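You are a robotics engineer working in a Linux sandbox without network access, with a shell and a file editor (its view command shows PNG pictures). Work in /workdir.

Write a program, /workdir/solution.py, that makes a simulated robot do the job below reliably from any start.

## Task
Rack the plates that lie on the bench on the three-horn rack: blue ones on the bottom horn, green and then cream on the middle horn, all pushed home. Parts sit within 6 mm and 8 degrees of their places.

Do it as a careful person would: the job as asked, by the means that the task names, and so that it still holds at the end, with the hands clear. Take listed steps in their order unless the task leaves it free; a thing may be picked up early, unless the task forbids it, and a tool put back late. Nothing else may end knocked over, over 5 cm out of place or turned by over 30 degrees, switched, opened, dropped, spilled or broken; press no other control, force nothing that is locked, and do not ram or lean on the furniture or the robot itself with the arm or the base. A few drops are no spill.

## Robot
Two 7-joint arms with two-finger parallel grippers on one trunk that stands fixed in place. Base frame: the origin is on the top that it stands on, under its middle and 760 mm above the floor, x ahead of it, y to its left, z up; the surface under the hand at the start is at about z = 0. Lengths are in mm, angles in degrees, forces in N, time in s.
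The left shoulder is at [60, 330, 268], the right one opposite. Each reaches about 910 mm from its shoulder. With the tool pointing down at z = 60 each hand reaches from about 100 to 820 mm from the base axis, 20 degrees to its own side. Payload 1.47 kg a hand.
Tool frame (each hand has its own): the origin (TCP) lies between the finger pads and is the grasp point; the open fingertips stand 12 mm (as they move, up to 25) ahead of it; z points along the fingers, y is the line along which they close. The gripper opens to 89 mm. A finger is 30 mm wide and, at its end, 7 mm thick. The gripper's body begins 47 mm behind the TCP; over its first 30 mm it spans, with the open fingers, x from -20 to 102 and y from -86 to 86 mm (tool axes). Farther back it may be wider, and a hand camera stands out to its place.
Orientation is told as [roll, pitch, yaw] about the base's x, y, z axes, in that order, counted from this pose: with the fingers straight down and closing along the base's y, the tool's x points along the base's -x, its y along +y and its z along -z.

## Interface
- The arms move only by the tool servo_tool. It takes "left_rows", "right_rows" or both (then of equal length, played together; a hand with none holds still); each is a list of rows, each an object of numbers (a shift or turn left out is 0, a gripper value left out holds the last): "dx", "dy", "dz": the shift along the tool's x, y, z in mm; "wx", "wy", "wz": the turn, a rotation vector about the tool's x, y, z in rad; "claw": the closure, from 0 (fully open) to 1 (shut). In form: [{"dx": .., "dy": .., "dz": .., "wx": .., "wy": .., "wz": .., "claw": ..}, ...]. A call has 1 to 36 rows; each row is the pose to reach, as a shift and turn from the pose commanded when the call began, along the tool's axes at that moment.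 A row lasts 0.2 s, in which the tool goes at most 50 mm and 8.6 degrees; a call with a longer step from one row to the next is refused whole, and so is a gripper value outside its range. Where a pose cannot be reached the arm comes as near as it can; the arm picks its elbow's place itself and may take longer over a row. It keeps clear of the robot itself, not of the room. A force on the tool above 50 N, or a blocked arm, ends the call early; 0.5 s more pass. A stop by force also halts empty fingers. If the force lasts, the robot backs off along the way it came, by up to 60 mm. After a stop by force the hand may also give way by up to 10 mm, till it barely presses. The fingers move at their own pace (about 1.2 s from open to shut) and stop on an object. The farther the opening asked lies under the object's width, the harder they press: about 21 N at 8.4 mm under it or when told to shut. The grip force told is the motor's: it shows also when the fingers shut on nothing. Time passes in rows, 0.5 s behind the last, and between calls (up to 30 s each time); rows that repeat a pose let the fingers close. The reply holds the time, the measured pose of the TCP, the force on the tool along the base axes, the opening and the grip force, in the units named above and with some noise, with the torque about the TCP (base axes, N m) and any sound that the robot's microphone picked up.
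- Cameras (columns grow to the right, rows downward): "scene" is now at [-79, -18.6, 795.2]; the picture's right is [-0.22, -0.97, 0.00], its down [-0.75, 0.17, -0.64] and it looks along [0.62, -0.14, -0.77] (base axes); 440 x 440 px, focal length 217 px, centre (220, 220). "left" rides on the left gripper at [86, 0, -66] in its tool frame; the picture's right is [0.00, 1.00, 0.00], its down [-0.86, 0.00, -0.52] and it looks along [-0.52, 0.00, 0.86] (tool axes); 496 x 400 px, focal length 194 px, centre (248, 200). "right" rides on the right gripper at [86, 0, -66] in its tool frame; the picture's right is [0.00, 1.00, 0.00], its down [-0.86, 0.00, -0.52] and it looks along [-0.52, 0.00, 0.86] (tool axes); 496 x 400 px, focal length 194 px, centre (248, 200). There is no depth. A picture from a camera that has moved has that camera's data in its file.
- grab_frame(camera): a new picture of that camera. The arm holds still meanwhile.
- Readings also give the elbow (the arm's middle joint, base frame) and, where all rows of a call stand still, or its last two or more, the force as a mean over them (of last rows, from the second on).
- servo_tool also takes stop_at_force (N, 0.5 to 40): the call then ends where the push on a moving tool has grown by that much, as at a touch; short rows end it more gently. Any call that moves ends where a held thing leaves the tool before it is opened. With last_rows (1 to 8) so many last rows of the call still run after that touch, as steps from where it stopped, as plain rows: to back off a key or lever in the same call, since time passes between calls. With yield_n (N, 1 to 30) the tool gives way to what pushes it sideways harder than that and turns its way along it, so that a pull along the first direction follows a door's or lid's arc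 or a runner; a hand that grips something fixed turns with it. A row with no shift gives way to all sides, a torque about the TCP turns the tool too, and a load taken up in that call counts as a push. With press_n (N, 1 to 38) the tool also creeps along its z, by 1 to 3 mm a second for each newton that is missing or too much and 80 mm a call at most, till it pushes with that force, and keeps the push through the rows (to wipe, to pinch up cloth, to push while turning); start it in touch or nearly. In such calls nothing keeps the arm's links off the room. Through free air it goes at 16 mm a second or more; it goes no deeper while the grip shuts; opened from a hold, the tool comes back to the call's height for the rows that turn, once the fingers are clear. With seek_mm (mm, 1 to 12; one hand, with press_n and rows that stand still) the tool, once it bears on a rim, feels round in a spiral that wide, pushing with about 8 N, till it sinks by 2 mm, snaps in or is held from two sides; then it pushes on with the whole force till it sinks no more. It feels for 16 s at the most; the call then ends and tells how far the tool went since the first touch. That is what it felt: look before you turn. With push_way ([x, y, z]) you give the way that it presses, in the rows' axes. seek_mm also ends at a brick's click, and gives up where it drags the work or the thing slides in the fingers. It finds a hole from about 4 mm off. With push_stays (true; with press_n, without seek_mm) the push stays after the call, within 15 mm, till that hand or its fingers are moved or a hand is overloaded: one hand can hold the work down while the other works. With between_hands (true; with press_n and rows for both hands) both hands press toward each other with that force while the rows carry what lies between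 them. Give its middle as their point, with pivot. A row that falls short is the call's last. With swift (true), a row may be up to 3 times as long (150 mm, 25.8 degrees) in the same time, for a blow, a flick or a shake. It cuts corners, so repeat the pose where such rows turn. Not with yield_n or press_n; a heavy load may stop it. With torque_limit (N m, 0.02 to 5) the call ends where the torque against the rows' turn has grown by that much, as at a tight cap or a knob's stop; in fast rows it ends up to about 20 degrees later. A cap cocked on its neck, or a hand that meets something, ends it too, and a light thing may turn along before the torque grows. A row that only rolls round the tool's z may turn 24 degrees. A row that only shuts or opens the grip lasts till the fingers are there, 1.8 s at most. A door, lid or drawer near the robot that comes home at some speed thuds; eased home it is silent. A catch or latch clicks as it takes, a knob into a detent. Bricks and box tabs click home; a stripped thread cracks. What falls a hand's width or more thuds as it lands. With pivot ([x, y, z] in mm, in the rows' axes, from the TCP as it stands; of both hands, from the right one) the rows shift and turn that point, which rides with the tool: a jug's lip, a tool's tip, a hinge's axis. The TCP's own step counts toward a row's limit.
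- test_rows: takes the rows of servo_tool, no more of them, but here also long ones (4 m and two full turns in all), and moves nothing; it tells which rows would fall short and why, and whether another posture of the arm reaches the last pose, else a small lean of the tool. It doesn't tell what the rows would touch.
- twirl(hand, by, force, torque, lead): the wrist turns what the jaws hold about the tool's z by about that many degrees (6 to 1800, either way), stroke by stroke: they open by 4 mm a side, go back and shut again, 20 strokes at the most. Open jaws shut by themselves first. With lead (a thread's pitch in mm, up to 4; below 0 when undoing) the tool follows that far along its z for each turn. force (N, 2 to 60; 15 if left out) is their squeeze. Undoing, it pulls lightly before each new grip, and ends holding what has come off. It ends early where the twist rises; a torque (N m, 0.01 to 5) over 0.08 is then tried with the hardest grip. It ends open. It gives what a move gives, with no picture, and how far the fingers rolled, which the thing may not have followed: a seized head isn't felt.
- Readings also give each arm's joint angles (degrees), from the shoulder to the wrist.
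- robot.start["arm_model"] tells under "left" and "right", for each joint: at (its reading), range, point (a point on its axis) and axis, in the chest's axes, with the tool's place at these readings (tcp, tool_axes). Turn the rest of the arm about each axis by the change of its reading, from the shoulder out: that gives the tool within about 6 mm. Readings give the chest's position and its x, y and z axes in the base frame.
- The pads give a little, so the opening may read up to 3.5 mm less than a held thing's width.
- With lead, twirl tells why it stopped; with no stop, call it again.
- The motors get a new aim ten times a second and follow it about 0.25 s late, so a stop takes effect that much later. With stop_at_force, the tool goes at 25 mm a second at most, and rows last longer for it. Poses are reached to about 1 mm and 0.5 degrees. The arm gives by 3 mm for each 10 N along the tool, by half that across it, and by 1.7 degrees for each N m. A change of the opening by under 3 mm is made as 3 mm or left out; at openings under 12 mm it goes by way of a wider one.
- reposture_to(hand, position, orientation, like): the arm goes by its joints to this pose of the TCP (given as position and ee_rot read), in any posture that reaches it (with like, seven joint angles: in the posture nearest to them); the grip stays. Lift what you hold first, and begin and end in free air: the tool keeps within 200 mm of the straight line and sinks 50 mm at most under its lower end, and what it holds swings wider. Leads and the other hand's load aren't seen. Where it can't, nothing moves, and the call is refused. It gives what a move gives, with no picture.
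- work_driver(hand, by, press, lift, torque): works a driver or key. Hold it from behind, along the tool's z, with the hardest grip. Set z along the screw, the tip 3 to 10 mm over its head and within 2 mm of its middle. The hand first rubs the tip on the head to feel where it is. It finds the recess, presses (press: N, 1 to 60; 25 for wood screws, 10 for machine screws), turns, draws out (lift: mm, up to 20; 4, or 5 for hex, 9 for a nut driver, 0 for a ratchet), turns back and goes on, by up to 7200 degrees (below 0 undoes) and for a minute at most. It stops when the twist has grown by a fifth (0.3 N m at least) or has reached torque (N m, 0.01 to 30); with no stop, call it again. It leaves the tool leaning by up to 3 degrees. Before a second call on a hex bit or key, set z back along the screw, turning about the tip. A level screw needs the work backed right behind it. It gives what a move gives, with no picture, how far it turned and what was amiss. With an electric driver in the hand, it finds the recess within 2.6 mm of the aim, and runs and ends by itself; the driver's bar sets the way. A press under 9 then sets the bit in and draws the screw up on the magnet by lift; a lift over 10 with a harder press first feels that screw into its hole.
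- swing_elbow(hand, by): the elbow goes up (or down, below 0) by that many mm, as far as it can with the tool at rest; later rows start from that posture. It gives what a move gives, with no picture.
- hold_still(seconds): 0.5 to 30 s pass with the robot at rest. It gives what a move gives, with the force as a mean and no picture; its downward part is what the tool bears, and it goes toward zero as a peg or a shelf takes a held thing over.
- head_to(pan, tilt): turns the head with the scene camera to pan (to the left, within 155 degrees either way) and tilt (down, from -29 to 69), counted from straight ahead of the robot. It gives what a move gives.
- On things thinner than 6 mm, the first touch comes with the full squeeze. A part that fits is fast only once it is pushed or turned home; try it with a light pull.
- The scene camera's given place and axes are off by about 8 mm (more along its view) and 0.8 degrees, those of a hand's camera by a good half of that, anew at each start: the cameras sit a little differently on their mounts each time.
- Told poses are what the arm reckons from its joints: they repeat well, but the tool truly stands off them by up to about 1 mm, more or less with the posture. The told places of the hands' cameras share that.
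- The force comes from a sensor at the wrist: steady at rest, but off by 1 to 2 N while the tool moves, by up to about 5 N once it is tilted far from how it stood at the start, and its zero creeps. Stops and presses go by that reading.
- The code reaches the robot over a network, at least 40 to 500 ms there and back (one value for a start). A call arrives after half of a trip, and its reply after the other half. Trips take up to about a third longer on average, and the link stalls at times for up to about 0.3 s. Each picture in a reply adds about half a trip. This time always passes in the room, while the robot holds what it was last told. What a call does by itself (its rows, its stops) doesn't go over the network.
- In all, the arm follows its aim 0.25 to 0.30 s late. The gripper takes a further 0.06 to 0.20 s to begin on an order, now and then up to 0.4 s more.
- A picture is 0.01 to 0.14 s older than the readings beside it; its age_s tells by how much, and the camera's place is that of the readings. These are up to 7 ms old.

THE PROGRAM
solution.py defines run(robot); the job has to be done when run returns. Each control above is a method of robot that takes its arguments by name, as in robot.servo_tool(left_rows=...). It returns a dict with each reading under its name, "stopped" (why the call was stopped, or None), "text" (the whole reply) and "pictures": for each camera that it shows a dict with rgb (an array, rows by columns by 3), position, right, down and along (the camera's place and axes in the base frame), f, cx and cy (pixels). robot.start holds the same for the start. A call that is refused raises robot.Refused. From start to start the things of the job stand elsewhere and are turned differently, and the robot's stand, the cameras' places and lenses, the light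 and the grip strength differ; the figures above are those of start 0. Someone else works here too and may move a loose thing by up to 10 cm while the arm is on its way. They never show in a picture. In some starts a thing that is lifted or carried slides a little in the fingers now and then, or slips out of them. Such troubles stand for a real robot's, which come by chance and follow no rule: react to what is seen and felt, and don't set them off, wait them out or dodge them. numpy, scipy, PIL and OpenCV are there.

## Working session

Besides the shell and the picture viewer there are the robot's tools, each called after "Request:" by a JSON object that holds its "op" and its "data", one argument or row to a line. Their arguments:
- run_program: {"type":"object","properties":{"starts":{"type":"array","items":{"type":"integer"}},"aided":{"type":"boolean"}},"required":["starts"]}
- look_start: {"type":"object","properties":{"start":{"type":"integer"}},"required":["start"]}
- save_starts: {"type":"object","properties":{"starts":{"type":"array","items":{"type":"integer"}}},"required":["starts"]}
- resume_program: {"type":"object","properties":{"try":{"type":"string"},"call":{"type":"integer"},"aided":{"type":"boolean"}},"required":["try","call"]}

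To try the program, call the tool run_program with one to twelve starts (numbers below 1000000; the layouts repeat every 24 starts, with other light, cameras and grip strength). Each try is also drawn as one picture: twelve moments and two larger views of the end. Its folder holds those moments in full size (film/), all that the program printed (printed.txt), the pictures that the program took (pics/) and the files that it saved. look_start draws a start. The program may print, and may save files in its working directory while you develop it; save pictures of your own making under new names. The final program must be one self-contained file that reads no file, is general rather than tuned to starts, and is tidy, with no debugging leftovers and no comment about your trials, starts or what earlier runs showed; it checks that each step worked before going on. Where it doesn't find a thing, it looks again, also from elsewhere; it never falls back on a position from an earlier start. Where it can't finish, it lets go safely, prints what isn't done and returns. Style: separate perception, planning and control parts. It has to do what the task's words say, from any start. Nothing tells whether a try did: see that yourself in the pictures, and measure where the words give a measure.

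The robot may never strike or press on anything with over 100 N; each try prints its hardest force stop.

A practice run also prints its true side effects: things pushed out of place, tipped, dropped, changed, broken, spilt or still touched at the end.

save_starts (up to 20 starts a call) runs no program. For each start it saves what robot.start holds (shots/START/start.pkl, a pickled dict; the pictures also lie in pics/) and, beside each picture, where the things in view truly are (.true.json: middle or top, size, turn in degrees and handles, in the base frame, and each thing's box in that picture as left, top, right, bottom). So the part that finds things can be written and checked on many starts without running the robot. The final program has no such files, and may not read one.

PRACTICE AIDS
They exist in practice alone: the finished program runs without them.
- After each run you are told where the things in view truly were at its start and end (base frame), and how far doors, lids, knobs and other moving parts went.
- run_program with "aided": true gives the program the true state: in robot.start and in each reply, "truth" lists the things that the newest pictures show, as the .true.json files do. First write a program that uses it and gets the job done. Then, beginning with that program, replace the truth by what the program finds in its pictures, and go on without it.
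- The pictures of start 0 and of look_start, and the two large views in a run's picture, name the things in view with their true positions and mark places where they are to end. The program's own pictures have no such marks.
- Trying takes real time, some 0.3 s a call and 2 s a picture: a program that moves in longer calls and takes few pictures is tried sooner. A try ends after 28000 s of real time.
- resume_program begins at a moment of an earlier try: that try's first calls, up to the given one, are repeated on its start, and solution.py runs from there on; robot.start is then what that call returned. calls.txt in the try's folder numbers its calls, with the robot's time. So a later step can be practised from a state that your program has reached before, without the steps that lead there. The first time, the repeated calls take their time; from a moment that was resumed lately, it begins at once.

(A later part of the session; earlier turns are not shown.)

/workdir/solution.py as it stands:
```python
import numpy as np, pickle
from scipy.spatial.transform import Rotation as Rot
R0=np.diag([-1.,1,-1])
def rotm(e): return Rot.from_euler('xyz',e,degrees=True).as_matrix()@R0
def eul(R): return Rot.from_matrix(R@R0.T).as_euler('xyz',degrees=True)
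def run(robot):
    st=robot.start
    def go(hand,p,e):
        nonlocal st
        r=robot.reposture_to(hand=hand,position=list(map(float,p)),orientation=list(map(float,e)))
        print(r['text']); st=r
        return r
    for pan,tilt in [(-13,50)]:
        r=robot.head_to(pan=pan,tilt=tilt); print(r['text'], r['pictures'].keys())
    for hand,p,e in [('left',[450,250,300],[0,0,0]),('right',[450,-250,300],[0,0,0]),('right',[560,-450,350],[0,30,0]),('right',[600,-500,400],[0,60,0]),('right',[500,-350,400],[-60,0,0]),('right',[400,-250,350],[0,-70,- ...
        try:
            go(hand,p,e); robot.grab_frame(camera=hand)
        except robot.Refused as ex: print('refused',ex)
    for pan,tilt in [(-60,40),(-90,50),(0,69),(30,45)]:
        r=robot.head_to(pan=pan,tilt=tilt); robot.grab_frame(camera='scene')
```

```bash
cd /workdir; cat > mont.py <<'E'
import cv2, numpy as np, sys
# usage: mont.py out scale cols files...
out,sc,cols=sys.argv[1],float(sys.argv[2]),int(sys.argv[3])
ims=[]
for f in sys.argv[4:]:
    a=cv2.imread(f); a=(255*(a/255.)**0.75).astype(np.uint8)
    a=cv2.resize(a,None,fx=sc,fy=sc,interpolation=cv2.INTER_CUBIC)
    cv2.putText(a,'/'.join(f.split('/')[-3::2]),(4,14),0,0.45,(0,255,255),1)
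    ims.append(a)
h=max(i.shape[0] for i in ims); w=max(i.shape[1] for i in ims)
rows=(len(ims)+cols-1)//cols
M=np.zeros((rows*h,cols*w,3),np.uint8)
for k,i in enumerate(ims): M[k//cols*h:k//cols*h+i.shape[0],k%cols*w:k%cols*w+i.shape[1]]=i
cv2.imwrite(out,M)
E
R=runs/004_start0/pics; python3 mont.py pics/a.png 1.8 2 $R/010_right.png $R/013_right.png $R/005_right.png $R/015_scene.png
```

```text
(no output)
```

View /workdir/pics/a.png

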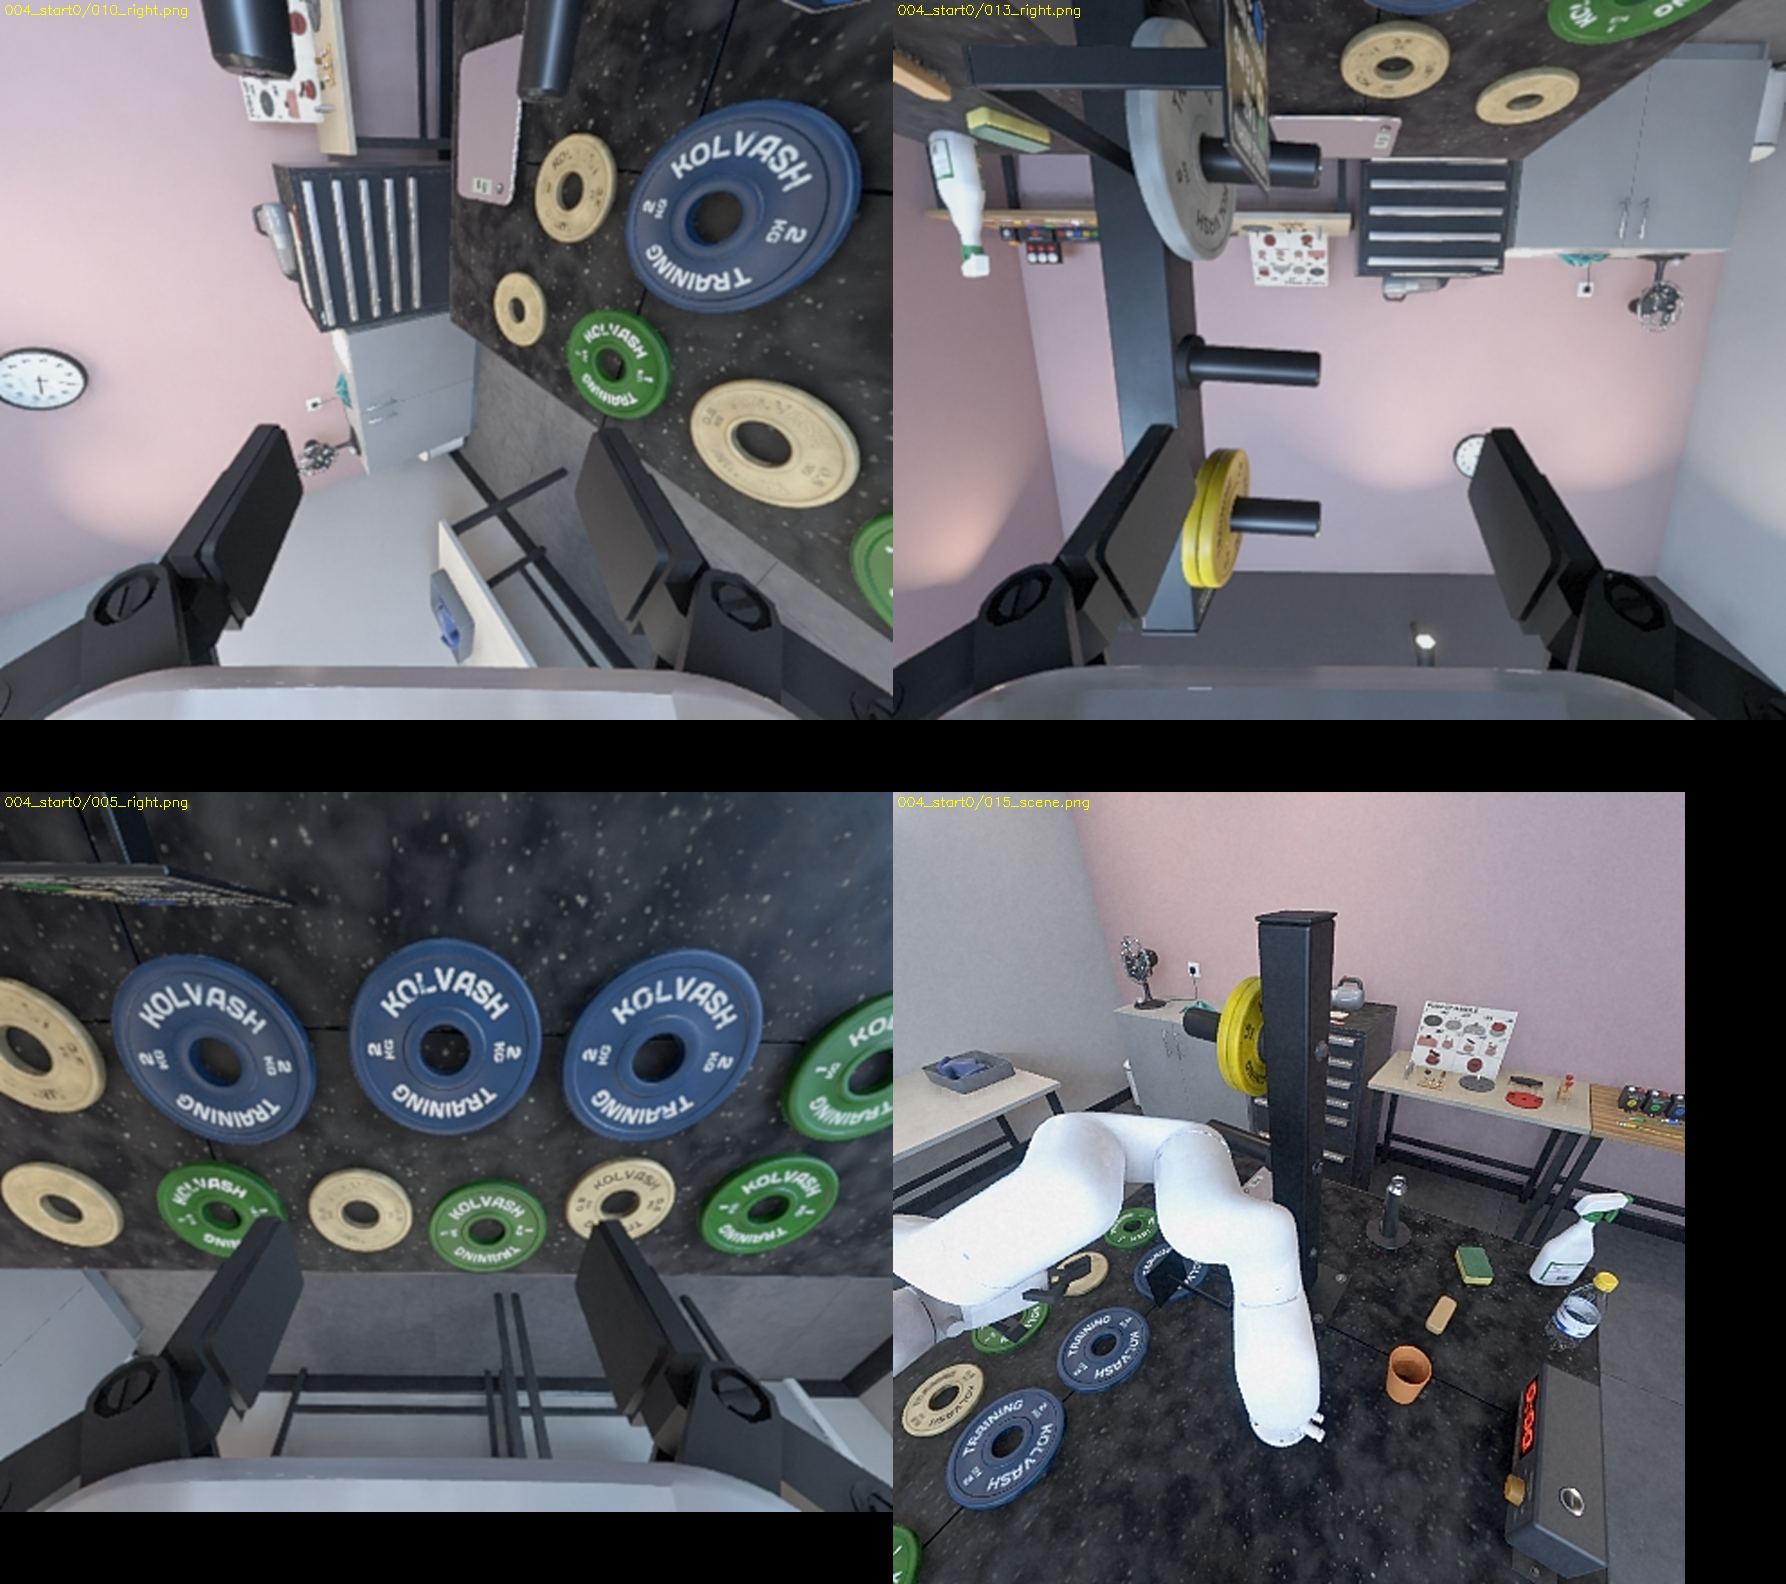

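```bash
cd /workdir; cat > lib0.py <<'E'
import numpy as np, pickle
from scipy.spatial.transform import Rotation as Rot
np.set_printoptions(precision=2,suppress=True,linewidth=200)
R0=np.diag([-1.,1,-1])
def rotm(e): return Rot.from_euler('xyz',e,degrees=True).as_matrix()@R0
def eul(R): return Rot.from_matrix(R@R0.T).as_euler('xyz',degrees=True)
def frame(z,y):
    z=np.array(z,float); z/=np.linalg.norm(z); y=np.array(y,float); y-=z*(y@z); y/=np.linalg.norm(y)
    return np.column_stack([np.cross(y,z),y,z])
def rv(v): return Rot.from_rotvec(np.radians(v)).as_matrix()
class B:
    def __init__(s,robot):
        s.r=robot; s.st=robot.start; s.cmd={}; s.truth=robot.start.get('truth')
        for h in('left','right'): s.sync(h)
    def pose(s,h): return np.array(s.st[h+'_position']),rotm(s.st[h+'_ee_rot'])
    def sync(s,h): s.cmd[h]=s.pose(h)
    def up(s,r,h=None,tag=''):
        s.st=r
        if r.get('truth'): s.truth=r['truth']
        for k in ([h] if h else []):
            print(tag,k,'t',r['time_s'],'p',r[k+'_position'],'e',r[k+'_ee_rot'],'F',r[k+'_contact_force'],'T',r[k+'_torque'],'gap',r[k+'_finger_gap'],r[k+'_grip_force'],'q',r[k+'_joint angles'],'STOP' if r['stopped'] else '',r['stopped'] or '',list(r['pictures']))
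        extra=[l for l in r['text'].split('\n') if not l.startswith(('left_','right_','chest','head','time_s'))]
        if extra: print('    ',extra)
        return r
    def rows(s,h,way,claw=None,v=40,w=7,hold=0):
        p0,Ra=s.cmd[h]; p,R=p0,Ra; out=[]
        for (p1,R1) in way:
            p1=p if p1 is None else np.array(p1,float); R1=R if R1 is None else R1
            d=Rot.from_matrix(R.T@R1).as_rotvec()
            n=max(1,int(np.ceil(max(np.linalg.norm(p1-p)/v,np.degrees(np.linalg.norm(d))/w))))
            for k in range(1,n+1):
                out.append((p+(p1-p)*k/n,R@Rot.from_rotvec(d*k/n).as_matrix()))
            p,R=p1,R1
        return out+[out[-1]]*hold
    def enc(s,h,poses,claw):
        p0,Ra=s.cmd[h]; rows=[]
        for p,R in poses:
            d=Ra.T@(p-p0); w=Rot.from_matrix(Ra.T@R).as_rotvec()
            row=dict(zip(('dx','dy','dz','wx','wy','wz'),map(float,[*d,*w])))
            if claw is not None: row['claw']=float(claw)
            rows.append(row)
        return rows
    def move(s,h,p=None,R=None,claw=None,v=40,w=7,hold=0,way=None,tag='',**kw):
        poses=s.rows(h,way or [(p,R)],claw,v,w,hold)
        for i in range(0,len(poses),36):
            ch=poses[i:i+36]
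            r=s.r.servo_tool(**{h+'_rows':s.enc(h,ch,claw)},**kw); s.up(r,h,tag)
            if r['stopped'] or 'press_n' in kw or 'yield_n' in kw: s.sync(h)
            else: s.cmd[h]=ch[-1]
            if r['stopped']: break
        return r
    def rel(s,h,d,**kw): return s.move(h,s.cmd[h][0]+np.array(d,float),**kw)
    def grip(s,h,c): return s.move(h,claw=c,hold=1,tag='grip')
    def post(s,h,p,R,like=None):
        kw={} if like is None else {'like':list(map(float,like))}
        r=s.r.reposture_to(hand=h,position=list(map(float,p)),orientation=list(map(float,eul(R))),**kw); s.up(r,h,'post'); s.cmd[h]=(np.array(p,float),R); return r
    def still(s,h,t=0.6): return s.up(s.r.hold_still(seconds=t),h,'still')
    def pic(s,c): 
        r=s.up(s.r.grab_frame(camera=c)); return r['pictures'][c]
    def things(s,name=''):
        t=s.truth; t=t['things'] if isinstance(t,dict) else t
        return [x for x in t if x['name'].startswith(name)]
    def near(s,p):
        x=min(s.things(),key=lambda x:np.linalg.norm(np.array(x['centre'])-p)); print('   truth',x['name'][:8],x['centre'],'tilt',x['tilt'],'yaw',x['yaw']); return x
E
cat > e1.py <<'E'
def run(robot):
    b=B(robot); h='right'
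    print(b.truth)
    b.move('left',[450,250,300])
    for c,Rr in [((680,-360),67.5),((705,-191),80),((460,-251),95)]:
        mid=(Rr+20.6)/2
        R=frame([0,0,-1],[0,1,0])
        p=np.array([c[0],c[1]+mid,100.])
        w=Rr-20.6+15
        b.move(h,p+[0,0,100],R,claw=max(0,1-w/89))
        b.move(h,p-[0,0,50],R)
        b.pic(h)
        b.move(h,p-[0,0,95],R,stop_at_force=5,v=4)
        b.rel(h,[0,0,7],v=5)
        b.grip(h,1)
        b.still(h)
        b.rel(h,[0,0,20],v=4); b.still(h); b.pic(h); b.near(p)
        b.rel(h,[0,0,60],v=10); b.still(h,3); b.pic(h); b.near(p)
        b.rel(h,[0,0,-78],v=8); b.grip(h,max(0,1-w/89)); b.rel(h,[0,0,100])
E
cat lib0.py e1.py > solution.py
```

```text
(no output)
```

Request:
{"op": "run_program", "data": {
  "starts": [0],
  "aided": true
}}

```text
start 0: the program ran to its end; ended at 84 s after 49 calls; force stops 0; side effects: none; picture: runs/005_start0/film.png
truly, at the start (base frame, mm): two-kilo weight plate middle [465.0, -37.0, 10.0], turned 87.0 degrees; two-kilo weight plate middle [475.0, -482.0, 10.0], turned 87.0 degrees; two-kilo weight plate middle [460.0, -251.0, 10.0], turned 90.0 degrees; one-kilo weight plate middle [478.0, 193.0, 8.0], turned 88.0 degrees; one-kilo weight plate middle [661.0, 170.0, 8.0], turned 87.0 degrees; one-kilo weight plate middle [705.0, -191.0, 8.0], turned 94.0 degrees; one-kilo weight plate middle [682.0, -543.0, 8.0], turned 99.0 degrees; half-kilo weight plate middle [468.0, -677.0, 6.0], turned 87.0 degrees; half-kilo weight plate middle [657.0, -22.0, 6.0], turned 91.0 degrees; half-kilo weight plate middle [680.0, -360.0, 6.0], turned 90.0 degrees; half-kilo weight plate middle [676.0, -754.0, 6.0], turned 107.0 degrees; one-and-a-half-kilo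 weight plate middle [248.0, -600.0, 601.0], turned 95.0 degrees; one-and-a-half-kilo weight plate middle [229.0, -600.0, 600.0], turned 92.0 degrees; five-kilo weight plate middle [233.0, -600.0, 145.0], turned 92.0 degrees
truly, at the end (base frame, mm): two-kilo weight plate middle [465.0, -37.0, 10.0], turned 87.0 degrees; two-kilo weight plate middle [475.0, -482.0, 10.0], turned 87.0 degrees; two-kilo weight plate middle [462.0, -252.0, 10.0], turned 89.0 degrees; one-kilo weight plate middle [478.0, 193.0, 8.0], turned 88.0 degrees; one-kilo weight plate middle [661.0, 170.0, 8.0], turned 87.0 degrees; one-kilo weight plate middle [706.0, -190.0, 8.0], turned 94.0 degrees; one-kilo weight plate middle [682.0, -543.0, 8.0], turned 99.0 degrees; half-kilo weight plate middle [468.0, -677.0, 6.0], turned 87.0 degrees; half-kilo weight plate middle [657.0, -22.0, 6.0], turned 91.0 degrees; half-kilo weight plate middle [680.0, -360.0, 6.0], turned 91.0 degrees; half-kilo weight plate middle [676.0, -754.0, 6.0], turned 107.0 degrees
", "stopped in row 12 (right hand): the force on the tool changed by as much as was asked; the commanded pose now lies on the row's line, as far along as the tool got"]
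 right t 64.6 p [460.0, -193.1, 19.1] e [0.0, 0.1, -0.1] F [0.2, 0.0, -0.3] T [0.0, 0.02, -0.01] gap 88.5 0.1 q [-83.6, -62.0, 100.6, 132.4, 74.7, 64.3, 150.3]   []
     ["right joints allow a turn about the tool's z of: [20.0, -360.0]"]
grip right t 66.3 p [460.1, -193.0, 19.3] e [0.1, 0.1, 0.1] F [0.9, 2.3, -0.1] T [0.01, 0.03, -0.03] gap 73.8 20.9 q [-83.6, -62.0, 100.6, 132.4, 74.7, 64.2, 150.0]   []
     ["right joints allow a turn about the tool's z of: [20.0, -360.0]"]
still right t 67.7 p [460.1, -193.0, 19.3] e [0.1, 0.1, 0.1] F [0.9, 2.4, -0.1] T [-0.01, 0.06, -0.01] gap 73.8 21.0 q [-83.6, -62.0, 100.6, 132.4, 74.7, 64.2, 150.0]   []
 right t 70.2 p [460.1, -193.4, 38.2] e [0.2, 0.1, 0.1] F [-0.2, -0.5, -19.3] T [1.17, 0.0, -0.02] gap 73.8 20.0 q [-82.3, -60.7, 97.5, 132.5, 71.9, 65.6, 151.0]   []
     ["right joints allow a turn about the tool's z of: [20.0, -360.0]"]
still right t 71.4 p [460.3, -193.1, 38.4] e [0.1, 0.0, 0.1] F [0.1, -0.2, -19.9] T [1.18, 0.02, -0.01] gap 73.8 20.7 q [-82.2, -60.7, 97.5, 132.6, 71.9, 65.6, 151.1]   []
     ['taken']
   truth two-kilo [461.0, -251.0, 28.0] tilt 0 yaw 90.0
 right t 73.6 p [460.0, -193.4, 98.6] e [0.1, 0.1, 0.2] F [0.6, -0.3, -19.3] T [1.16, 0.05, -0.01] gap 73.8 20.7 q [-78.0, -57.9, 87.7, 131.7, 63.7, 70.9, 154.0]   []
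     ["right joints allow a turn about the tool's z of: [20.0, -360.0]"]
still right t 77.3 p [460.1, -193.8, 98.7] e [0.1, 0.0, 0.1] F [0.1, -0.1, -19.9] T [1.16, 0.01, 0.0] gap 73.8 20.4 q [-78.0, -57.9, 87.7, 131.7, 63.7, 70.9, 154.0]   []
     ['taken']
   truth two-kilo [460.0, -252.0, 89.0] tilt 0 yaw 90.0
 right t 80.5 p [460.6, -193.7, 20.5] e [0.1, 0.2, 0.1] F [0.0, -0.3, -19.7] T [1.18, 0.0, 0.01] gap 73.8 20.9 q [-84.0, -60.9, 100.8, 132.3, 73.8, 63.5, 150.2]   []
     ["right joints allow a turn about the tool's z of: [20.0, -360.0]"]
grip right t 82.8 p [460.3, -193.6, 20.2] e [0.0, -0.3, 0.1] F [0.1, 0.0, 0.0] T [0.0, 0.01, 0.0] gap 88.9 0.0 q [-83.4, -61.9, 100.4, 132.6, 74.8, 63.9, 150.0]   []
     ["right joints allow a turn about the tool's z of: [20.0, -360.0]"]
 right t 84.1 p [459.3, -193.7, 120.9] e [0.0, -0.4, 0.1] F [0.3, 0.1, 0.2] T [0.01, 0.04, 0.0] gap 88.9 0.0 q [-76.3, -57.1, 84.1, 131.2, 61.1, 72.7, 155.0]   []
     ["right joints allow a turn about the tool's z of: [20.0, -360.0]"]
```

```bash
cd /workdir; cut -c1-260 runs/005_start0/printed.txt | grep -v "joints allow a turn about the tool's z of: \[[-0-9., ]*\]\"\]$" | head -70; ls runs/005_start0/pics/*.png
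```

```text
[{'name': 'two-kilo weight plate', 'centre': [465.0, -37.0, 10.0], 'size': [190.0, 190.0, 19.0], 'yaw': 87.0, 'tilt': 0, 'foot_top_z': [0.0, 19.0]}, {'name': 'two-kilo weight plate', 'centre': [475.0, -482.0, 10.0], 'size': [190.0, 190.0, 19.0], 'yaw': 87.0, '
 left t 2.2 p [450.1, 250.2, 299.7] e [-0.1, 0.1, 0.0] F [0.3, 0.0, -0.4] T [0.01, 0.04, 0.01] gap 88.9 0.0 q [36.3, -16.9, -21.6, 121.1, -6.3, 74.8, -162.9]   []
 right t 6.3 p [679.7, -317.1, 201.1] e [0.0, 0.0, 0.0] F [-0.1, 0.1, 0.0] T [0.0, -0.01, -0.01] gap 61.9 0.1 q [-142.5, -43.1, 124.5, 77.4, 35.3, 77.3, 162.0]   []
 right t 8.6 p [680.2, -315.7, 50.1] e [0.0, 0.0, 0.0] F [0.0, 0.3, 0.0] T [-0.03, -0.01, 0.01] gap 61.9 0.0 q [-143.5, -53.2, 131.3, 86.3, 43.6, 60.7, 157.2]   []
     ['taken']
 right t 11.6 p [679.8, -315.5, 20.7] e [0.0, 0.1, 0.1] F [-0.9, 0.3, 1.1] T [0.01, -0.02, 0.01] gap 61.9 0.2 q [-143.9, -56.2, 132.4, 86.4, 46.1, 58.4, 156.0] STOP stopped in row 10 (right hand): the force on the tool changed by as much as was asked; the comm
     ["right joints allow a turn about the tool's z of: [20.0, -350.0]", "stopped in row 10 (right hand): the force on the tool changed by as much as was asked; the commanded pose now lies on the row's line, as far along as the tool got"]
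 right t 12.7 p [680.1, -315.8, 27.3] e [0.0, 0.0, 0.0] F [0.0, -0.1, 0.0] T [0.01, 0.0, 0.0] gap 61.9 0.0 q [-143.6, -55.7, 131.9, 86.4, 45.9, 59.0, 156.2]   []
grip right t 14.8 p [679.9, -316.0, 27.4] e [0.0, 0.1, 0.2] F [-2.1, 1.4, 0.9] T [-0.33, -0.13, -0.13] gap 46.5 20.7 q [-143.7, -55.7, 131.8, 86.4, 45.9, 59.2, 155.9]   []
still right t 16.1 p [680.3, -315.6, 27.5] e [0.1, 0.1, 0.3] F [0.3, 1.7, -0.1] T [-0.12, -0.08, 0.05] gap 46.5 20.4 q [-143.8, -55.8, 131.9, 86.2, 45.8, 59.3, 156.0]   []
 right t 18.0 p [679.7, -315.3, 47.5] e [0.3, 0.1, 0.1] F [0.1, -0.1, -4.9] T [0.24, 0.01, 0.0] gap 46.5 21.2 q [-142.9, -54.1, 130.3, 86.2, 45.1, 61.3, 156.5]   []
still right t 19.2 p [679.8, -315.5, 47.4] e [0.2, 0.1, 0.1] F [-0.1, -0.3, -4.9] T [0.27, -0.01, 0.0] gap 46.5 20.4 q [-143.0, -54.1, 130.3, 86.2, 45.1, 61.3, 156.4]   []
     ['taken']
   truth half-kil [680.0, -360.0, 26.0] tilt 0 yaw 91.0
 right t 21.5 p [679.8, -316.0, 107.2] e [0.1, 0.2, 0.1] F [0.0, -0.2, -5.4] T [0.26, 0.0, 0.0] gap 46.5 20.6 q [-141.7, -49.3, 127.1, 84.5, 41.1, 67.1, 158.5]   []
still right t 25.2 p [679.7, -315.8, 107.4] e [0.1, 0.2, 0.1] F [-0.1, -0.1, -5.0] T [0.23, -0.01, -0.01] gap 46.5 20.8 q [-141.7, -49.3, 127.0, 84.5, 41.1, 67.1, 158.5]   []
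     ['taken']
   truth half-kil [680.0, -360.0, 86.0] tilt 0 yaw 91.0
 right t 28.2 p [679.6, -315.6, 29.4] e [0.1, 0.1, 0.1] F [0.1, 0.0, -4.6] T [0.23, 0.02, -0.01] gap 46.5 20.4 q [-143.5, -55.6, 131.6, 86.4, 45.9, 59.4, 156.1]   []
grip right t 29.7 p [679.9, -315.6, 29.5] e [0.1, 0.1, 0.1] F [0.3, 0.0, 0.1] T [0.0, 0.04, 0.0] gap 62.3 0.1 q [-143.5, -55.6, 131.5, 86.3, 45.9, 59.5, 156.1]   []
 right t 31.1 p [679.1, -315.9, 128.8] e [0.0, 0.2, 0.1] F [0.0, -0.2, -0.1] T [0.03, 0.0, 0.0] gap 61.9 0.1 q [-141.5, -47.6, 126.3, 83.5, 39.6, 69.2, 159.3]   []
 right t 32.8 p [704.8, -140.0, 200.0] e [-0.2, 0.0, 0.0] F [0.2, -0.1, 0.0] T [0.0, 0.03, 0.02] gap 74.5 0.1 q [-134.8, -64.2, 105.7, 52.1, 60.2, 94.3, 175.6]   []
 right t 34.5 p [705.3, -140.8, 50.0] e [0.0, 0.0, 0.0] F [0.0, -0.3, 0.2] T [0.05, 0.0, 0.0] gap 74.5 0.1 q [-129.7, -74.3, 110.0, 64.9, 67.0, 79.4, 170.4]   []
     ['taken']
 right t 37.6 p [705.4, -140.6, 17.3] e [0.0, 0.0, -0.1] F [-0.4, -0.2, 0.8] T [0.02, 0.04, 0.01] gap 74.5 0.2 q [-129.9, -77.0, 111.5, 65.1, 68.7, 76.8, 170.0] STOP stopped in row 11 (right hand): the force on the tool changed by as much as was asked; the com
     ["right joints allow a turn about the tool's z of: [0.0, -360.0]", "stopped in row 11 (right hand): the force on the tool changed by as much as was asked; the commanded pose now lies on the row's line, as far along as the tool got"]
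 right t 38.7 p [705.4, -140.6, 24.4] e [0.0, 0.0, -0.1] F [0.0, -0.1, -0.1] T [0.02, -0.01, 0.0] gap 74.5 0.0 q [-129.8, -76.4, 111.1, 65.2, 68.4, 77.4, 170.1]   []
grip right t 40.5 p [705.3, -140.4, 24.5] e [0.0, 0.0, -0.5] F [0.3, 0.6, -0.4] T [-0.01, 0.03, -0.3] gap 58.8 21.0 q [-129.8, -76.4, 111.0, 65.2, 68.4, 77.4, 170.5]   []
still right t 41.7 p [705.3, -140.4, 24.5] e [0.0, 0.0, -0.5] F [0.2, 0.5, 0.1] T [0.03, 0.02, -0.32] gap 58.8 20.3 q [-129.8, -76.4, 111.0, 65.2, 68.4, 77.4, 170.5]   []
 right t 43.4 p [705.3, -140.5, 43.9] e [0.0, 0.1, -0.1] F [-0.2, 0.1, -9.8] T [0.5, -0.03, 0.0] gap 58.8 20.5 q [-129.7, -74.9, 110.1, 65.0, 67.5, 79.1, 170.3]   []
still right t 44.7 p [705.4, -140.7, 44.1] e [0.1, 0.1, -0.1] F [-0.1, -0.1, -9.6] T [0.52, -0.01, 0.0] gap 58.8 20.3 q [-129.7, -74.9, 110.1, 65.0, 67.5, 79.1, 170.3]   []
     ['taken']
   truth one-kilo [706.0, -191.0, 27.0] tilt 0 yaw 94.0
 right t 46.9 p [705.2, -141.7, 104.6] e [0.0, 0.1, -0.2] F [0.0, -0.1, -10.0] T [0.51, 0.0, 0.0] gap 58.8 20.7 q [-130.1, -70.5, 107.1, 62.8, 64.8, 84.6, 171.4]   []
still right t 50.6 p [705.1, -140.9, 104.1] e [0.1, 0.1, -0.1] F [0.2, -0.1, -9.7] T [0.52, 0.03, 0.01] gap 58.8 20.2 q [-130.0, -70.5, 107.2, 62.9, 64.9, 84.6, 171.4]   []
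     ['taken']
   truth one-kilo [706.0, -191.0, 87.0] tilt 0 yaw 94.0
 right t 53.6 p [705.0, -140.2, 25.4] e [0.1, 0.1, -0.1] F [0.2, 0.0, -9.7] T [0.51, 0.03, 0.0] gap 58.8 20.4 q [-129.7, -76.6, 110.5, 65.1, 68.9, 77.8, 170.0]   []
grip right t 55.1 p [705.4, -140.5, 26.5] e [0.0, 0.1, -0.1] F [0.0, -0.1, 0.0] T [0.03, 0.0, -0.01] gap 74.5 0.0 q [-129.7, -76.6, 110.5, 65.1, 68.8, 77.9, 170.0]   []
 right t 56.5 p [705.5, -141.7, 126.1] e [0.0, 0.1, -0.1] F [-0.1, -0.3, -0.1] T [0.05, -0.02, -0.01] gap 74.5 0.2 q [-130.7, -69.4, 105.8, 61.1, 64.4, 87.0, 171.9]   []
 right t 58.6 p [459.9, -193.6, 199.2] e [0.2, -0.1, -0.1] F [0.2, 0.1, 0.1] T [-0.01, 0.01, -0.01] gap 88.5 0.1 q [-74.3, -55.4, 73.5, 125.3, 53.0, 82.1, 157.9]   []
 right t 60.1 p [460.1, -194.3, 49.5] e [0.0, 0.2, -0.2] F [0.1, 0.0, -0.1] T [-0.01, 0.01, 0.01] gap 88.5 0.0 q [-81.5, -60.0, 95.7, 132.5, 70.1, 66.5, 151.9]   []
     ['taken']
 right t 63.5 p [459.2, -193.7, 12.1] e [0.0, 0.1, -0.1] F [-0.8, 0.2, 1.6] T [0.01, 0.0, -0.02] gap 88.9 0.2 q [-84.1, -62.5, 101.6, 132.4, 75.7, 63.8, 149.9] STOP stopped in row 12 (right hand): the force on the tool changed by as much as was asked; the comm
     ["right joints allow a turn about the tool's z of: [20.0, -360.0]", "stopped in row 12 (right hand): the force on the tool changed by as much as was asked; the commanded pose now lies on the row's line, as far along as the tool got"]
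 right t 64.6 p [460.0, -193.1, 19.1] e [0.0, 0.1, -0.1] F [0.2, 0.0, -0.3] T [0.0, 0.02, -0.01] gap 88.5 0.1 q [-83.6, -62.0, 100.6, 132.4, 74.7, 64.3, 150.3]   []
grip right t 66.3 p [460.1, -193.0, 19.3] e [0.1, 0.1, 0.1] F [0.9, 2.3, -0.1] T [0.01, 0.03, -0.03] gap 73.8 20.9 q [-83.6, -62.0, 100.6, 132.4, 74.7, 64.2, 150.0]   []
still right t 67.7 p [460.1, -193.0, 19.3] e [0.1, 0.1, 0.1] F [0.9, 2.4, -0.1] T [-0.01, 0.06, -0.01] gap 73.8 21.0 q [-83.6, -62.0, 100.6, 132.4, 74.7, 64.2, 150.0]   []
 right t 70.2 p [460.1, -193.4, 38.2] e [0.2, 0.1, 0.1] F [-0.2, -0.5, -19.3] T [1.17, 0.0, -0.02] gap 73.8 20.0 q [-82.3, -60.7, 97.5, 132.5, 71.9, 65.6, 151.0]   []
still right t 71.4 p [460.3, -193.1, 38.4] e [0.1, 0.0, 0.1] F [0.1, -0.2, -19.9] T [1.18, 0.02, -0.01] gap 73.8 20.7 q [-82.2, -60.7, 97.5, 132.6, 71.9, 65.6, 151.1]   []
     ['taken']
   truth two-kilo [461.0, -251.0, 28.0] tilt 0 yaw 90.0
 right t 73.6 p [460.0, -193.4, 98.6] e [0.1, 0.1, 0.2] F [0.6, -0.3, -19.3] T [1.16, 0.05, -0.01] gap 73.8 20.7 q [-78.0, -57.9, 87.7, 131.7, 63.7, 70.9, 154.0]   []
still right t 77.3 p [460.1, -193.8, 98.7] e [0.1, 0.0, 0.1] F [0.1, -0.1, -19.9] T [1.16, 0.01, 0.0] gap 73.8 20.4 q [-78.0, -57.9, 87.7, 131.7, 63.7, 70.9, 154.0]   []
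     ['taken']
   truth two-kilo [460.0, -252.0, 89.0] tilt 0 yaw 90.0
 right t 80.5 p [460.6, -193.7, 20.5] e [0.1, 0.2, 0.1] F [0.0, -0.3, -19.7] T [1.18, 0.0, 0.01] gap 73.8 20.9 q [-84.0, -60.9, 100.8, 132.3, 73.8, 63.5, 150.2]   []
grip right t 82.8 p [460.3, -193.6, 20.2] e [0.0, -0.3, 0.1] F [0.1, 0.0, 0.0] T [0.0, 0.01, 0.0] gap 88.9 0.0 q [-83.4, -61.9, 100.4, 132.6, 74.8, 63.9, 150.0]   []
 right t 84.1 p [459.3, -193.7, 120.9] e [0.0, -0.4, 0.1] F [0.3, 0.1, 0.2] T [0.01, 0.04, 0.0] gap 88.9 0.0 q [-76.3, -57.1, 84.1, 131.2, 61.1, 72.7, 155.0]   []
runs/005_start0/pics/000_left.png
runs/005_start0/pics/000_right.png
runs/005_start0/pics/000_scene.png
runs/005_start0/pics/005_right.png
runs/005_start0/pics/014_right.png
runs/005_start0/pics/018_right.png
runs/005_start0/pics/025_right.png
runs/005_start0/pics/034_right.png
runs/005_start0/pics/038_right.png
runs/005_start0/pics/045_right.png
runs/005_start0/pics/054_right.png
runs/005_start0/pics/058_right.png
```

```bash
cd /workdir; cat > kin.py <<'E'
import numpy as np, pickle
from scipy.spatial.transform import Rotation as Rot
np.set_printoptions(precision=2,suppress=True,linewidth=200)
R0=np.diag([-1.,1,-1])
def rotm(e): return Rot.from_euler('xyz',e,degrees=True).as_matrix()@R0
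def eul(R): return Rot.from_matrix(R@R0.T).as_euler('xyz',degrees=True)
def frame(z,y):
    z=np.array(z,float); z/=np.linalg.norm(z); y=np.array(y,float); y-=z*(y@z); y/=np.linalg.norm(y)
    return np.column_stack([np.cross(y,z),y,z])
def axrot(a,t):
    K=np.array([[0,-a[2],a[1]],[a[2],0,-a[0]],[-a[1],a[0],0]]); return np.eye(3)+np.sin(t)*K+(1-np.cos(t))*K@K
class Kin:
    def __init__(s,st,h):
        m=st['arm_model'][h]; c=np.array(st['chest position']); A=np.array(st['chest axes']).T
        s.at=np.array(m['at']); s.rng=np.array(m['range']); s.P=np.array(m['point'])@A.T+c; s.A=np.array(m['axis'])@A.T
        s.A/=np.linalg.norm(s.A,axis=1)[:,None]
        s.tcp=A@np.array(m['tcp'])+c; s.R=A@np.array(m['tool_axes']).T
    def fk(s,q):
        R=np.eye(3); t=np.zeros(3); P=[];A=[]
        for i in range(7):
            P.append(R@s.P[i]+t); A.append(R@s.A[i])
            r=axrot(s.A[i],np.radians(q[i]-s.at[i])); t=t+R@(s.P[i]-r@s.P[i]); R=R@r
        return R@s.tcp+t,R@s.R,np.array(P),np.array(A)
    def ik(s,p,R,q,n=100):
        q=np.array(q,float)
        for _ in range(n):
            p1,R1,P,A=s.fk(q); e=np.r_[(p-p1)/300,Rot.from_matrix(R@R1.T).as_rotvec()]
            if np.linalg.norm(e)<1e-4: return q
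            J=np.vstack([np.cross(A,p1-P).T/300,A.T]); dq=J.T@np.linalg.solve(J@J.T+1e-3*np.eye(6),e)
            dq*=min(1,0.3/np.abs(dq).max()); q=np.clip(q+np.degrees(dq),s.rng[:,0]+3,s.rng[:,1]-3)
        return None
E
cat > geo.py <<'E'
import json,numpy as np,cv2
def cam(f):
    c=json.load(open(f.replace('.png','.json'))); c={k:np.array(v) for k,v in c.items()}; c['rgb']=cv2.imread(f)[:,:,::-1]; return c
def ray(c,u,v):
    d=c['along']+c['right']*(u-c['cx'])/c['f']+c['down']*(v-c['cy'])/c['f']; return d/np.linalg.norm(d)
def proj(c,P):
    d=np.asarray(P,float)-c['position']; z=d@c['along']; return np.stack([c['cx']+c['f']*(d@c['right'])/z,c['cy']+c['f']*(d@c['down'])/z],-1)
def tri(obs):
    A=np.zeros((3,3));b=np.zeros(3)
    for c,u,v in obs:
        d=ray(c,u,v); M=np.eye(3)-np.outer(d,d); A+=M; b+=M@c['position']
    p=np.linalg.solve(A,b); return p.round(1),[ (proj(c,p)-[u,v]).round(1) for c,u,v in obs]
def onplane(c,u,v,ax,val):
    d=ray(c,u,v); return (c['position']+d*(val-c['position'][ax])/d[ax]).round(1)
E
python3 - <<'E'
from geo import *
from kin import *
c=cam('runs/004_start0/pics/013_right.png'); print({k:v for k,v in c.items() if k!='rgb'})
print(rotm([0.1,-69.9,-90.3]))
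for n,(u,v) in dict(bt=(1320,165),mt=(1320,369),tt=(1320,518),mb=(1190,362),post=(1175,362),top=(1195,630)).items(): print(n,onplane(c,(u-893)/1.8,v/1.8,1,-600))
st=pickle.load(open('shots/0/start.pkl','rb'))
K=Kin(st,'right'); print(K.fk([-83.6,-62.0,100.6,132.4,74.7,64.2,150.0])[:3]); print(K.fk([36.5, 2.9, 9.4, 111.9, -47.9, 118.2, -45.4])[:3])
print(K.fk(np.zeros(7)))
print(Kin(st,'left').fk(np.zeros(7)))
rng=np.random.default_rng(0)
for p,z,y in [([560,-430,250],[-1,-0.3,-0.3],[0,1,0]),([560,-600,300],[-1,0,-0.3],[0,1,0]),([560,-600,300],[-1,0,-0.3],[0,-1,0]),([450,-450,330],[0,-1,-0.2],[1,0,0]),([450,-450,330],[0,-1,-0.2],[-1,0,0])]:
    R=frame(z,y); print(p,z,y,R[:,0])
    for k in range(12):
        q=K.ik(np.array(p,float),R,rng.uniform(K.rng[:,0],K.rng[:,1]))
        if q is not None: P=K.fk(q)[2]; print('  ',q.round(),P[3].round(),P[5].round())
E
```

```text
{'position': array([ 400.3, -158.1,  292.3]), 'right': array([ 1., -0.,  0.]), 'down': array([0.  , 0.19, 0.98]), 'along': array([-0.01, -0.98,  0.19]), 'f': array(194.3), 'cx': array(248.), 'cy': array(200.), 'age_s': array(0.05)}
[[ 0.    1.   -0.  ]
 [ 0.34 -0.   -0.94]
 [-0.94  0.   -0.34]]
bt [ 375.6 -600.   146.8]
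mt [ 372.9 -600.   389.5]
tt [ 370.6 -600.   604.5]
mb [ 205.2 -600.   380.3]
post [ 185.8 -600.   380.3]
top [ 178.9 -600.   794.5]
(array([ 459.94, -193.02,   19.13]), array([[-1., -0., -0.],
       [-0.,  1.,  0.],
       [ 0.,  0., -1.]]), array([[  60.  , -330.  ,  268.1 ],
       [  60.  , -330.  ,  268.1 ],
       [  31.18,  -72.87,  405.64],
       [  82.01,  -62.63,  397.2 ],
       [ 394.3 , -155.42,  266.1 ],
       [ 394.3 , -155.42,  266.1 ],
       [ 460.16, -193.08,  168.93]]))
(array([ 400.34, -250.15,  349.95]), array([[ 0.  ,  1.  , -0.  ],
       [ 0.34, -0.  , -0.94],
       [-0.94, -0.  , -0.34]]), array([[  60.  , -330.  ,  268.1 ],
       [  60.  , -330.  ,  268.1 ],
       [  71.88, -321.18,  560.75],
       [ 108.46, -283.56,  558.14],
       [ 347.12,  -36.54,  485.07],
       [ 347.12,  -36.54,  485.07],
       [ 400.88, -109.5 ,  401.49]]))
(array([ -41.  , -329.93, 1150.52]), array([[-1.,  0.,  0.],
       [-0., -1.,  0.],
       [ 0.,  0.,  1.]]), array([[  60.  , -330.  ,  268.1 ],
       [  60.  , -330.  ,  268.1 ],
       [  59.97, -329.98,  561.12],
       [ 112.51, -330.07,  561.14],
       [  35.  , -330.06,  903.65],
       [  35.  , -330.06,  903.65],
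       [ -40.99, -329.96, 1000.72]]), array([[ 0.,  0.,  1.],
       [-0.,  1.,  0.],
       [ 0.,  0.,  1.],
       [ 0.,  1., -0.],
       [ 0.,  0.,  1.],
       [ 0.,  1., -0.],
       [ 0.,  0.,  1.]]))
(array([ -40.76,  330.07, 1150.39]), array([[-1., -0.,  0.],
       [ 0., -1., -0.],
       [ 0., -0.,  1.]]), array([[  60.  ,  330.  ,  268.1 ],
       [  60.  ,  330.  ,  268.1 ],
       [  60.05,  329.97,  561.15],
       [ 112.57,  329.97,  561.15],
       [  35.14,  330.  ,  903.57],
       [  35.14,  330.  ,  903.57],
       [ -40.84,  330.02, 1000.59]]), array([[ 0.,  0., -1.],
       [ 0.,  1.,  0.],
       [-0., -0., -1.],
       [ 0.,  1.,  0.],
       [-0.,  0., -1.],
       [ 0.,  1.,  0.],
       [-0.,  0., -1.]]))
[560, -430, 250] [-1, -0.3, -0.3] [0, 1, 0] [-0.29  0.    0.96]
[560, -600, 300] [-1, 0, -0.3] [0, 1, 0] [-0.29  0.    0.96]
[560, -600, 300] [-1, 0, -0.3] [0, -1, 0] [ 0.29  0.   -0.96]
[450, -450, 330] [0, -1, -0.2] [1, 0, 0] [ 0.    0.2  -0.98]
   [ 109.   41. -104.  135.  -44.   66.  -68.] [  48. -141.  498.] [ 380. -214.  406.]
   [ -44.  115.  107.  131.  110.  160. -154.] [ 290. -484.  158.] [ 417. -195.  312.]
   [ 106.   53. -104.  136.  -33.   59.  -76.] [  49. -100.  456.] [ 376. -212.  396.]
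   [ 18.  -5.   0. 131. -70.  98. -51.] [  86. -321.  565.] [ 391. -217.  426.]
   [ 71.  70. -93. 104. 172. -58.  85.] [197. -86. 371.] [ 526. -209.  384.]
   [  70.   81. -103.  104. -172.  -58.   70.] [207. -78. 327.] [ 522. -213.  403.]
[450, -450, 330] [0, -1, -0.2] [-1, 0, 0] [ 0.   -0.2   0.98]
   [ 76.  -9. -55. 130. -73. 104. 131.] [  98. -354.  562.] [ 393. -218.  428.]
   [ 101.   69. -104.  137.  -15.   52.   90.] [ 57. -57. 387.] [ 374. -208.  378.]
   [-108.  -70.   88.  104.  171.  -58.  -94.] [197. -87. 373.] [ 526. -209.  383.]
   [-114.  -43.  115.  108.  137.  -69.  -62.] [ 192. -151.  466.] [ 517. -201.  344.]
   [113. -45. -75. 129. -92. 139. 135.] [ 183. -492.  485.] [ 397. -219.  432.]
   [  93.  102. -105.  137.   26.   56.   57.] [ 97. -38. 223.] [ 386. -200.  338.]
   [-44. 115. 107. 131. 110. 160.  26.] [ 290. -484.  158.] [ 417. -195.  311.]
```

```bash
cd /workdir; cat > e2.py <<'E'
def run(robot):
    b=B(robot); h='right'
    b.move('left',[450,250,300])
    R=frame([0,-1,-0.2],[-1,0,0])
    b.move(h,[450,-300,450])
    b.post(h,[450,-400,400],R,like=[40,-9,-20,130,-73,104,131]); b.pic(h)
    b.move(h,[400,-480,400],frame([0,-1,0.3],[-1,0,0])); b.pic(h)
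    b.move(h,[480,-480,330],frame([-0.5,-1,0.2],[-1,0.5,0])); b.pic(h)
    b.move(h,[500,-480,150],frame([-0.5,-1,0.0],[-1,0.5,0])); b.pic(h)
    b.move(h,[500,-380,150],frame([-1,-1,0.1],[-1,1,0])); b.pic(h)
    b.move(h,[440,-280,150],frame([-0.3,-1,0.1],[-1,0.3,0])); b.pic(h)
    b.move(h,[480,-550,150],frame([-1,-0.7,0.1],[-1,1,0])); b.pic(h)
    b.move(h,[450,-560,330],frame([-1,-0.7,0.3],[-1,1,0])); b.pic(h)
E
cat lib0.py e2.py > solution.py; sed -i "s/extra=\[l for l in r\['text'\].split('\\\\n') if not l.startswith((/extra=[l for l in r['text'].split('\\\\n') if 'joints allow' not in l and l!='taken' and not l.startswith((/" lib0.py; grep -n extra= lib0.py;  cat lib0.py e2.py > solution.py
```

```text
22:        extra=[l for l in r['text'].split('\n') if 'joints allow' not in l and l!='taken' and not l.startswith(('left_','right_','chest','head','time_s'))]
```

Request:
{"op": "run_program", "data": {
  "starts": [0],
  "aided": true
}}

```text
start 0: the program ran to its end; ended at 21 s after 18 calls; force stops 0; side effects: none; picture: runs/006_start0/film.png
truly, at the start (base frame, mm): two-kilo weight plate middle [465.0, -37.0, 10.0], turned 87.0 degrees; two-kilo weight plate middle [475.0, -482.0, 10.0], turned 87.0 degrees; two-kilo weight plate middle [460.0, -251.0, 10.0], turned 90.0 degrees; one-kilo weight plate middle [478.0, 193.0, 8.0], turned 88.0 degrees; one-kilo weight plate middle [661.0, 170.0, 8.0], turned 87.0 degrees; one-kilo weight plate middle [705.0, -191.0, 8.0], turned 94.0 degrees; one-kilo weight plate middle [682.0, -543.0, 8.0], turned 99.0 degrees; half-kilo weight plate middle [468.0, -677.0, 6.0], turned 87.0 degrees; half-kilo weight plate middle [657.0, -22.0, 6.0], turned 91.0 degrees; half-kilo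 weight plate middle [680.0, -360.0, 6.0], turned 90.0 degrees; half-kilo weight plate middle [676.0, -754.0, 6.0], turned 107.0 degrees; one-and-a-half-kilo weight plate middle [248.0, -600.0, 601.0], turned 95.0 degrees; one-and-a-half-kilo weight plate middle [229.0, -600.0, 600.0], turned 92.0 degrees; five-kilo weight plate middle [233.0, -600.0, 145.0], turned 92.0 degrees
truly, at the end (base frame, mm): two-kilo weight plate middle [465.0, -37.0, 10.0], turned 87.0 degrees; two-kilo weight plate middle [475.0, -482.0, 10.0], turned 87.0 degrees; two-kilo weight plate middle [460.0, -251.0, 10.0], turned 90.0 degrees; one-kilo weight plate middle [478.0, 193.0, 8.0], turned 88.0 degrees; one-kilo weight plate middle [661.0, 170.0, 8.0], turned 87.0 degrees; one-kilo weight plate middle [705.0, -191.0, 8.0], turned 94.0 degrees; one-kilo weight plate middle [682.0, -543.0, 8.0], turned 99.0 degrees; half-kilo weight plate middle [468.0, -677.0, 6.0], turned 87.0 degrees; half-kilo weight plate middle [657.0, -22.0, 6.0], turned 91.0 degrees; half-kilo weight plate middle [680.0, -360.0, 6.0], turned 90.0 degrees; half-kilo weight plate middle [676.0, -754.0, 6.0], turned 107.0 degrees; five-kilo weight plate middle [233.0, -600.0, 145.0], turned 92.0 degrees; one-and-a-half-kilo weight plate middle [248.0, -600.0, 601.0], turned 95.0 degrees; one-and-a-half-kilo weight plate middle [229.0, -600.0, 600.0], turned 92.0 degrees
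truly, parts that move: check scale tare button slides from 0 (shut) to 2 (open) mm: -0 at the start, -0 to -0 on the way, -0 at the end
 left t 2.3 p [449.6, 250.2, 299.8] e [-0.1, 0.1, 0.0] F [0.2, 0.1, -0.2] T [-0.01, 0.03, 0.01] gap 88.9 0.0 q [36.3, -17.0, -21.6, 121.2, -6.3, 74.8, -162.8]   []
 right t 3.9 p [450.5, -300.1, 450.5] e [0.0, 0.1, 0.0] F [0.0, 0.1, 0.2] T [-0.02, -0.01, 0.0] gap 88.9 0.1 q [-60.7, -21.3, 48.4, 92.0, 16.1, 102.0, 169.1]   []
post right t 6.8 p [450.1, -399.6, 400.1] e [0.5, 78.9, 90.6] F [0.8, -0.8, 2.4] T [0.36, 0.01, -0.1] gap 88.9 0.2 q [39.5, -6.0, -12.0, 121.3, -68.1, 109.6, 122.2]   []
 right t 8.8 p [399.9, -479.6, 400.4] e [179.8, 73.2, -90.2] F [0.8, -1.2, 2.5] T [0.31, -0.04, -0.09] gap 88.9 0.1 q [33.7, -9.6, -13.4, 144.3, -89.5, 117.8, 132.4]   []
 right t 10.7 p [480.9, -480.3, 329.5] e [179.4, 79.9, -117.4] F [-0.2, -0.6, 1.7] T [0.2, -0.12, 0.03] gap 88.9 0.2 q [26.1, 29.1, -17.7, 103.0, -66.5, 119.3, 130.8]   []
 right t 12.7 p [500.6, -480.4, 150.2] e [-103.1, 90.0, -40.0] F [-0.3, -0.6, 1.2] T [0.16, -0.11, 0.03] gap 88.9 0.1 q [21.0, 47.1, -14.3, 95.8, -53.5, 105.5, 143.7]   []
 right t 14.2 p [500.3, -379.6, 150.5] e [178.0, 85.9, -136.8] F [-1.1, -0.4, 0.4] T [0.04, -0.05, 0.1] gap 88.9 0.1 q [23.9, 66.1, -15.3, 63.7, -38.4, 131.3, 138.6]   []
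 right t 16.2 p [439.8, -279.9, 150.4] e [180.0, 84.5, -106.5] F [0.3, -0.8, 1.7] T [0.21, -0.1, -0.05] gap 88.9 0.1 q [41.8, 47.9, -7.5, 96.7, -43.9, 119.7, 151.7]   []
 right t 18.6 p [479.3, -550.2, 149.4] e [-172.6, 85.1, -137.7] F [-0.9, -0.4, 0.0] T [0.02, -0.01, 0.05] gap 88.9 0.0 q [9.3, 66.1, -22.0, 67.6, -41.8, 122.0, 134.3]   []
 right t 20.6 p [450.0, -559.8, 329.7] e [-170.6, 76.1, -135.3] F [-1.1, -0.5, -0.1] T [-0.01, 0.03, 0.04] gap 88.9 0.1 q [15.3, 45.5, -27.9, 83.8, -57.6, 127.7, 124.3]   []
```

```bash
cd /workdir; R=runs/006_start0/pics; L=$(ls $R/*_right.png | tail -8); echo $L; python3 mont.py pics/a.png 2 2 $(echo $L | cut -d' ' -f1-4);  python3 mont.py pics/b.png 2 2 $(echo $L | cut -d' ' -f5-8)
```

```text
runs/006_start0/pics/005_right.png runs/006_start0/pics/007_right.png runs/006_start0/pics/009_right.png runs/006_start0/pics/012_right.png runs/006_start0/pics/014_right.png runs/006_start0/pics/016_right.png runs/006_start0/pics/019_right.png runs/006_start0/pics/021_right.png
```

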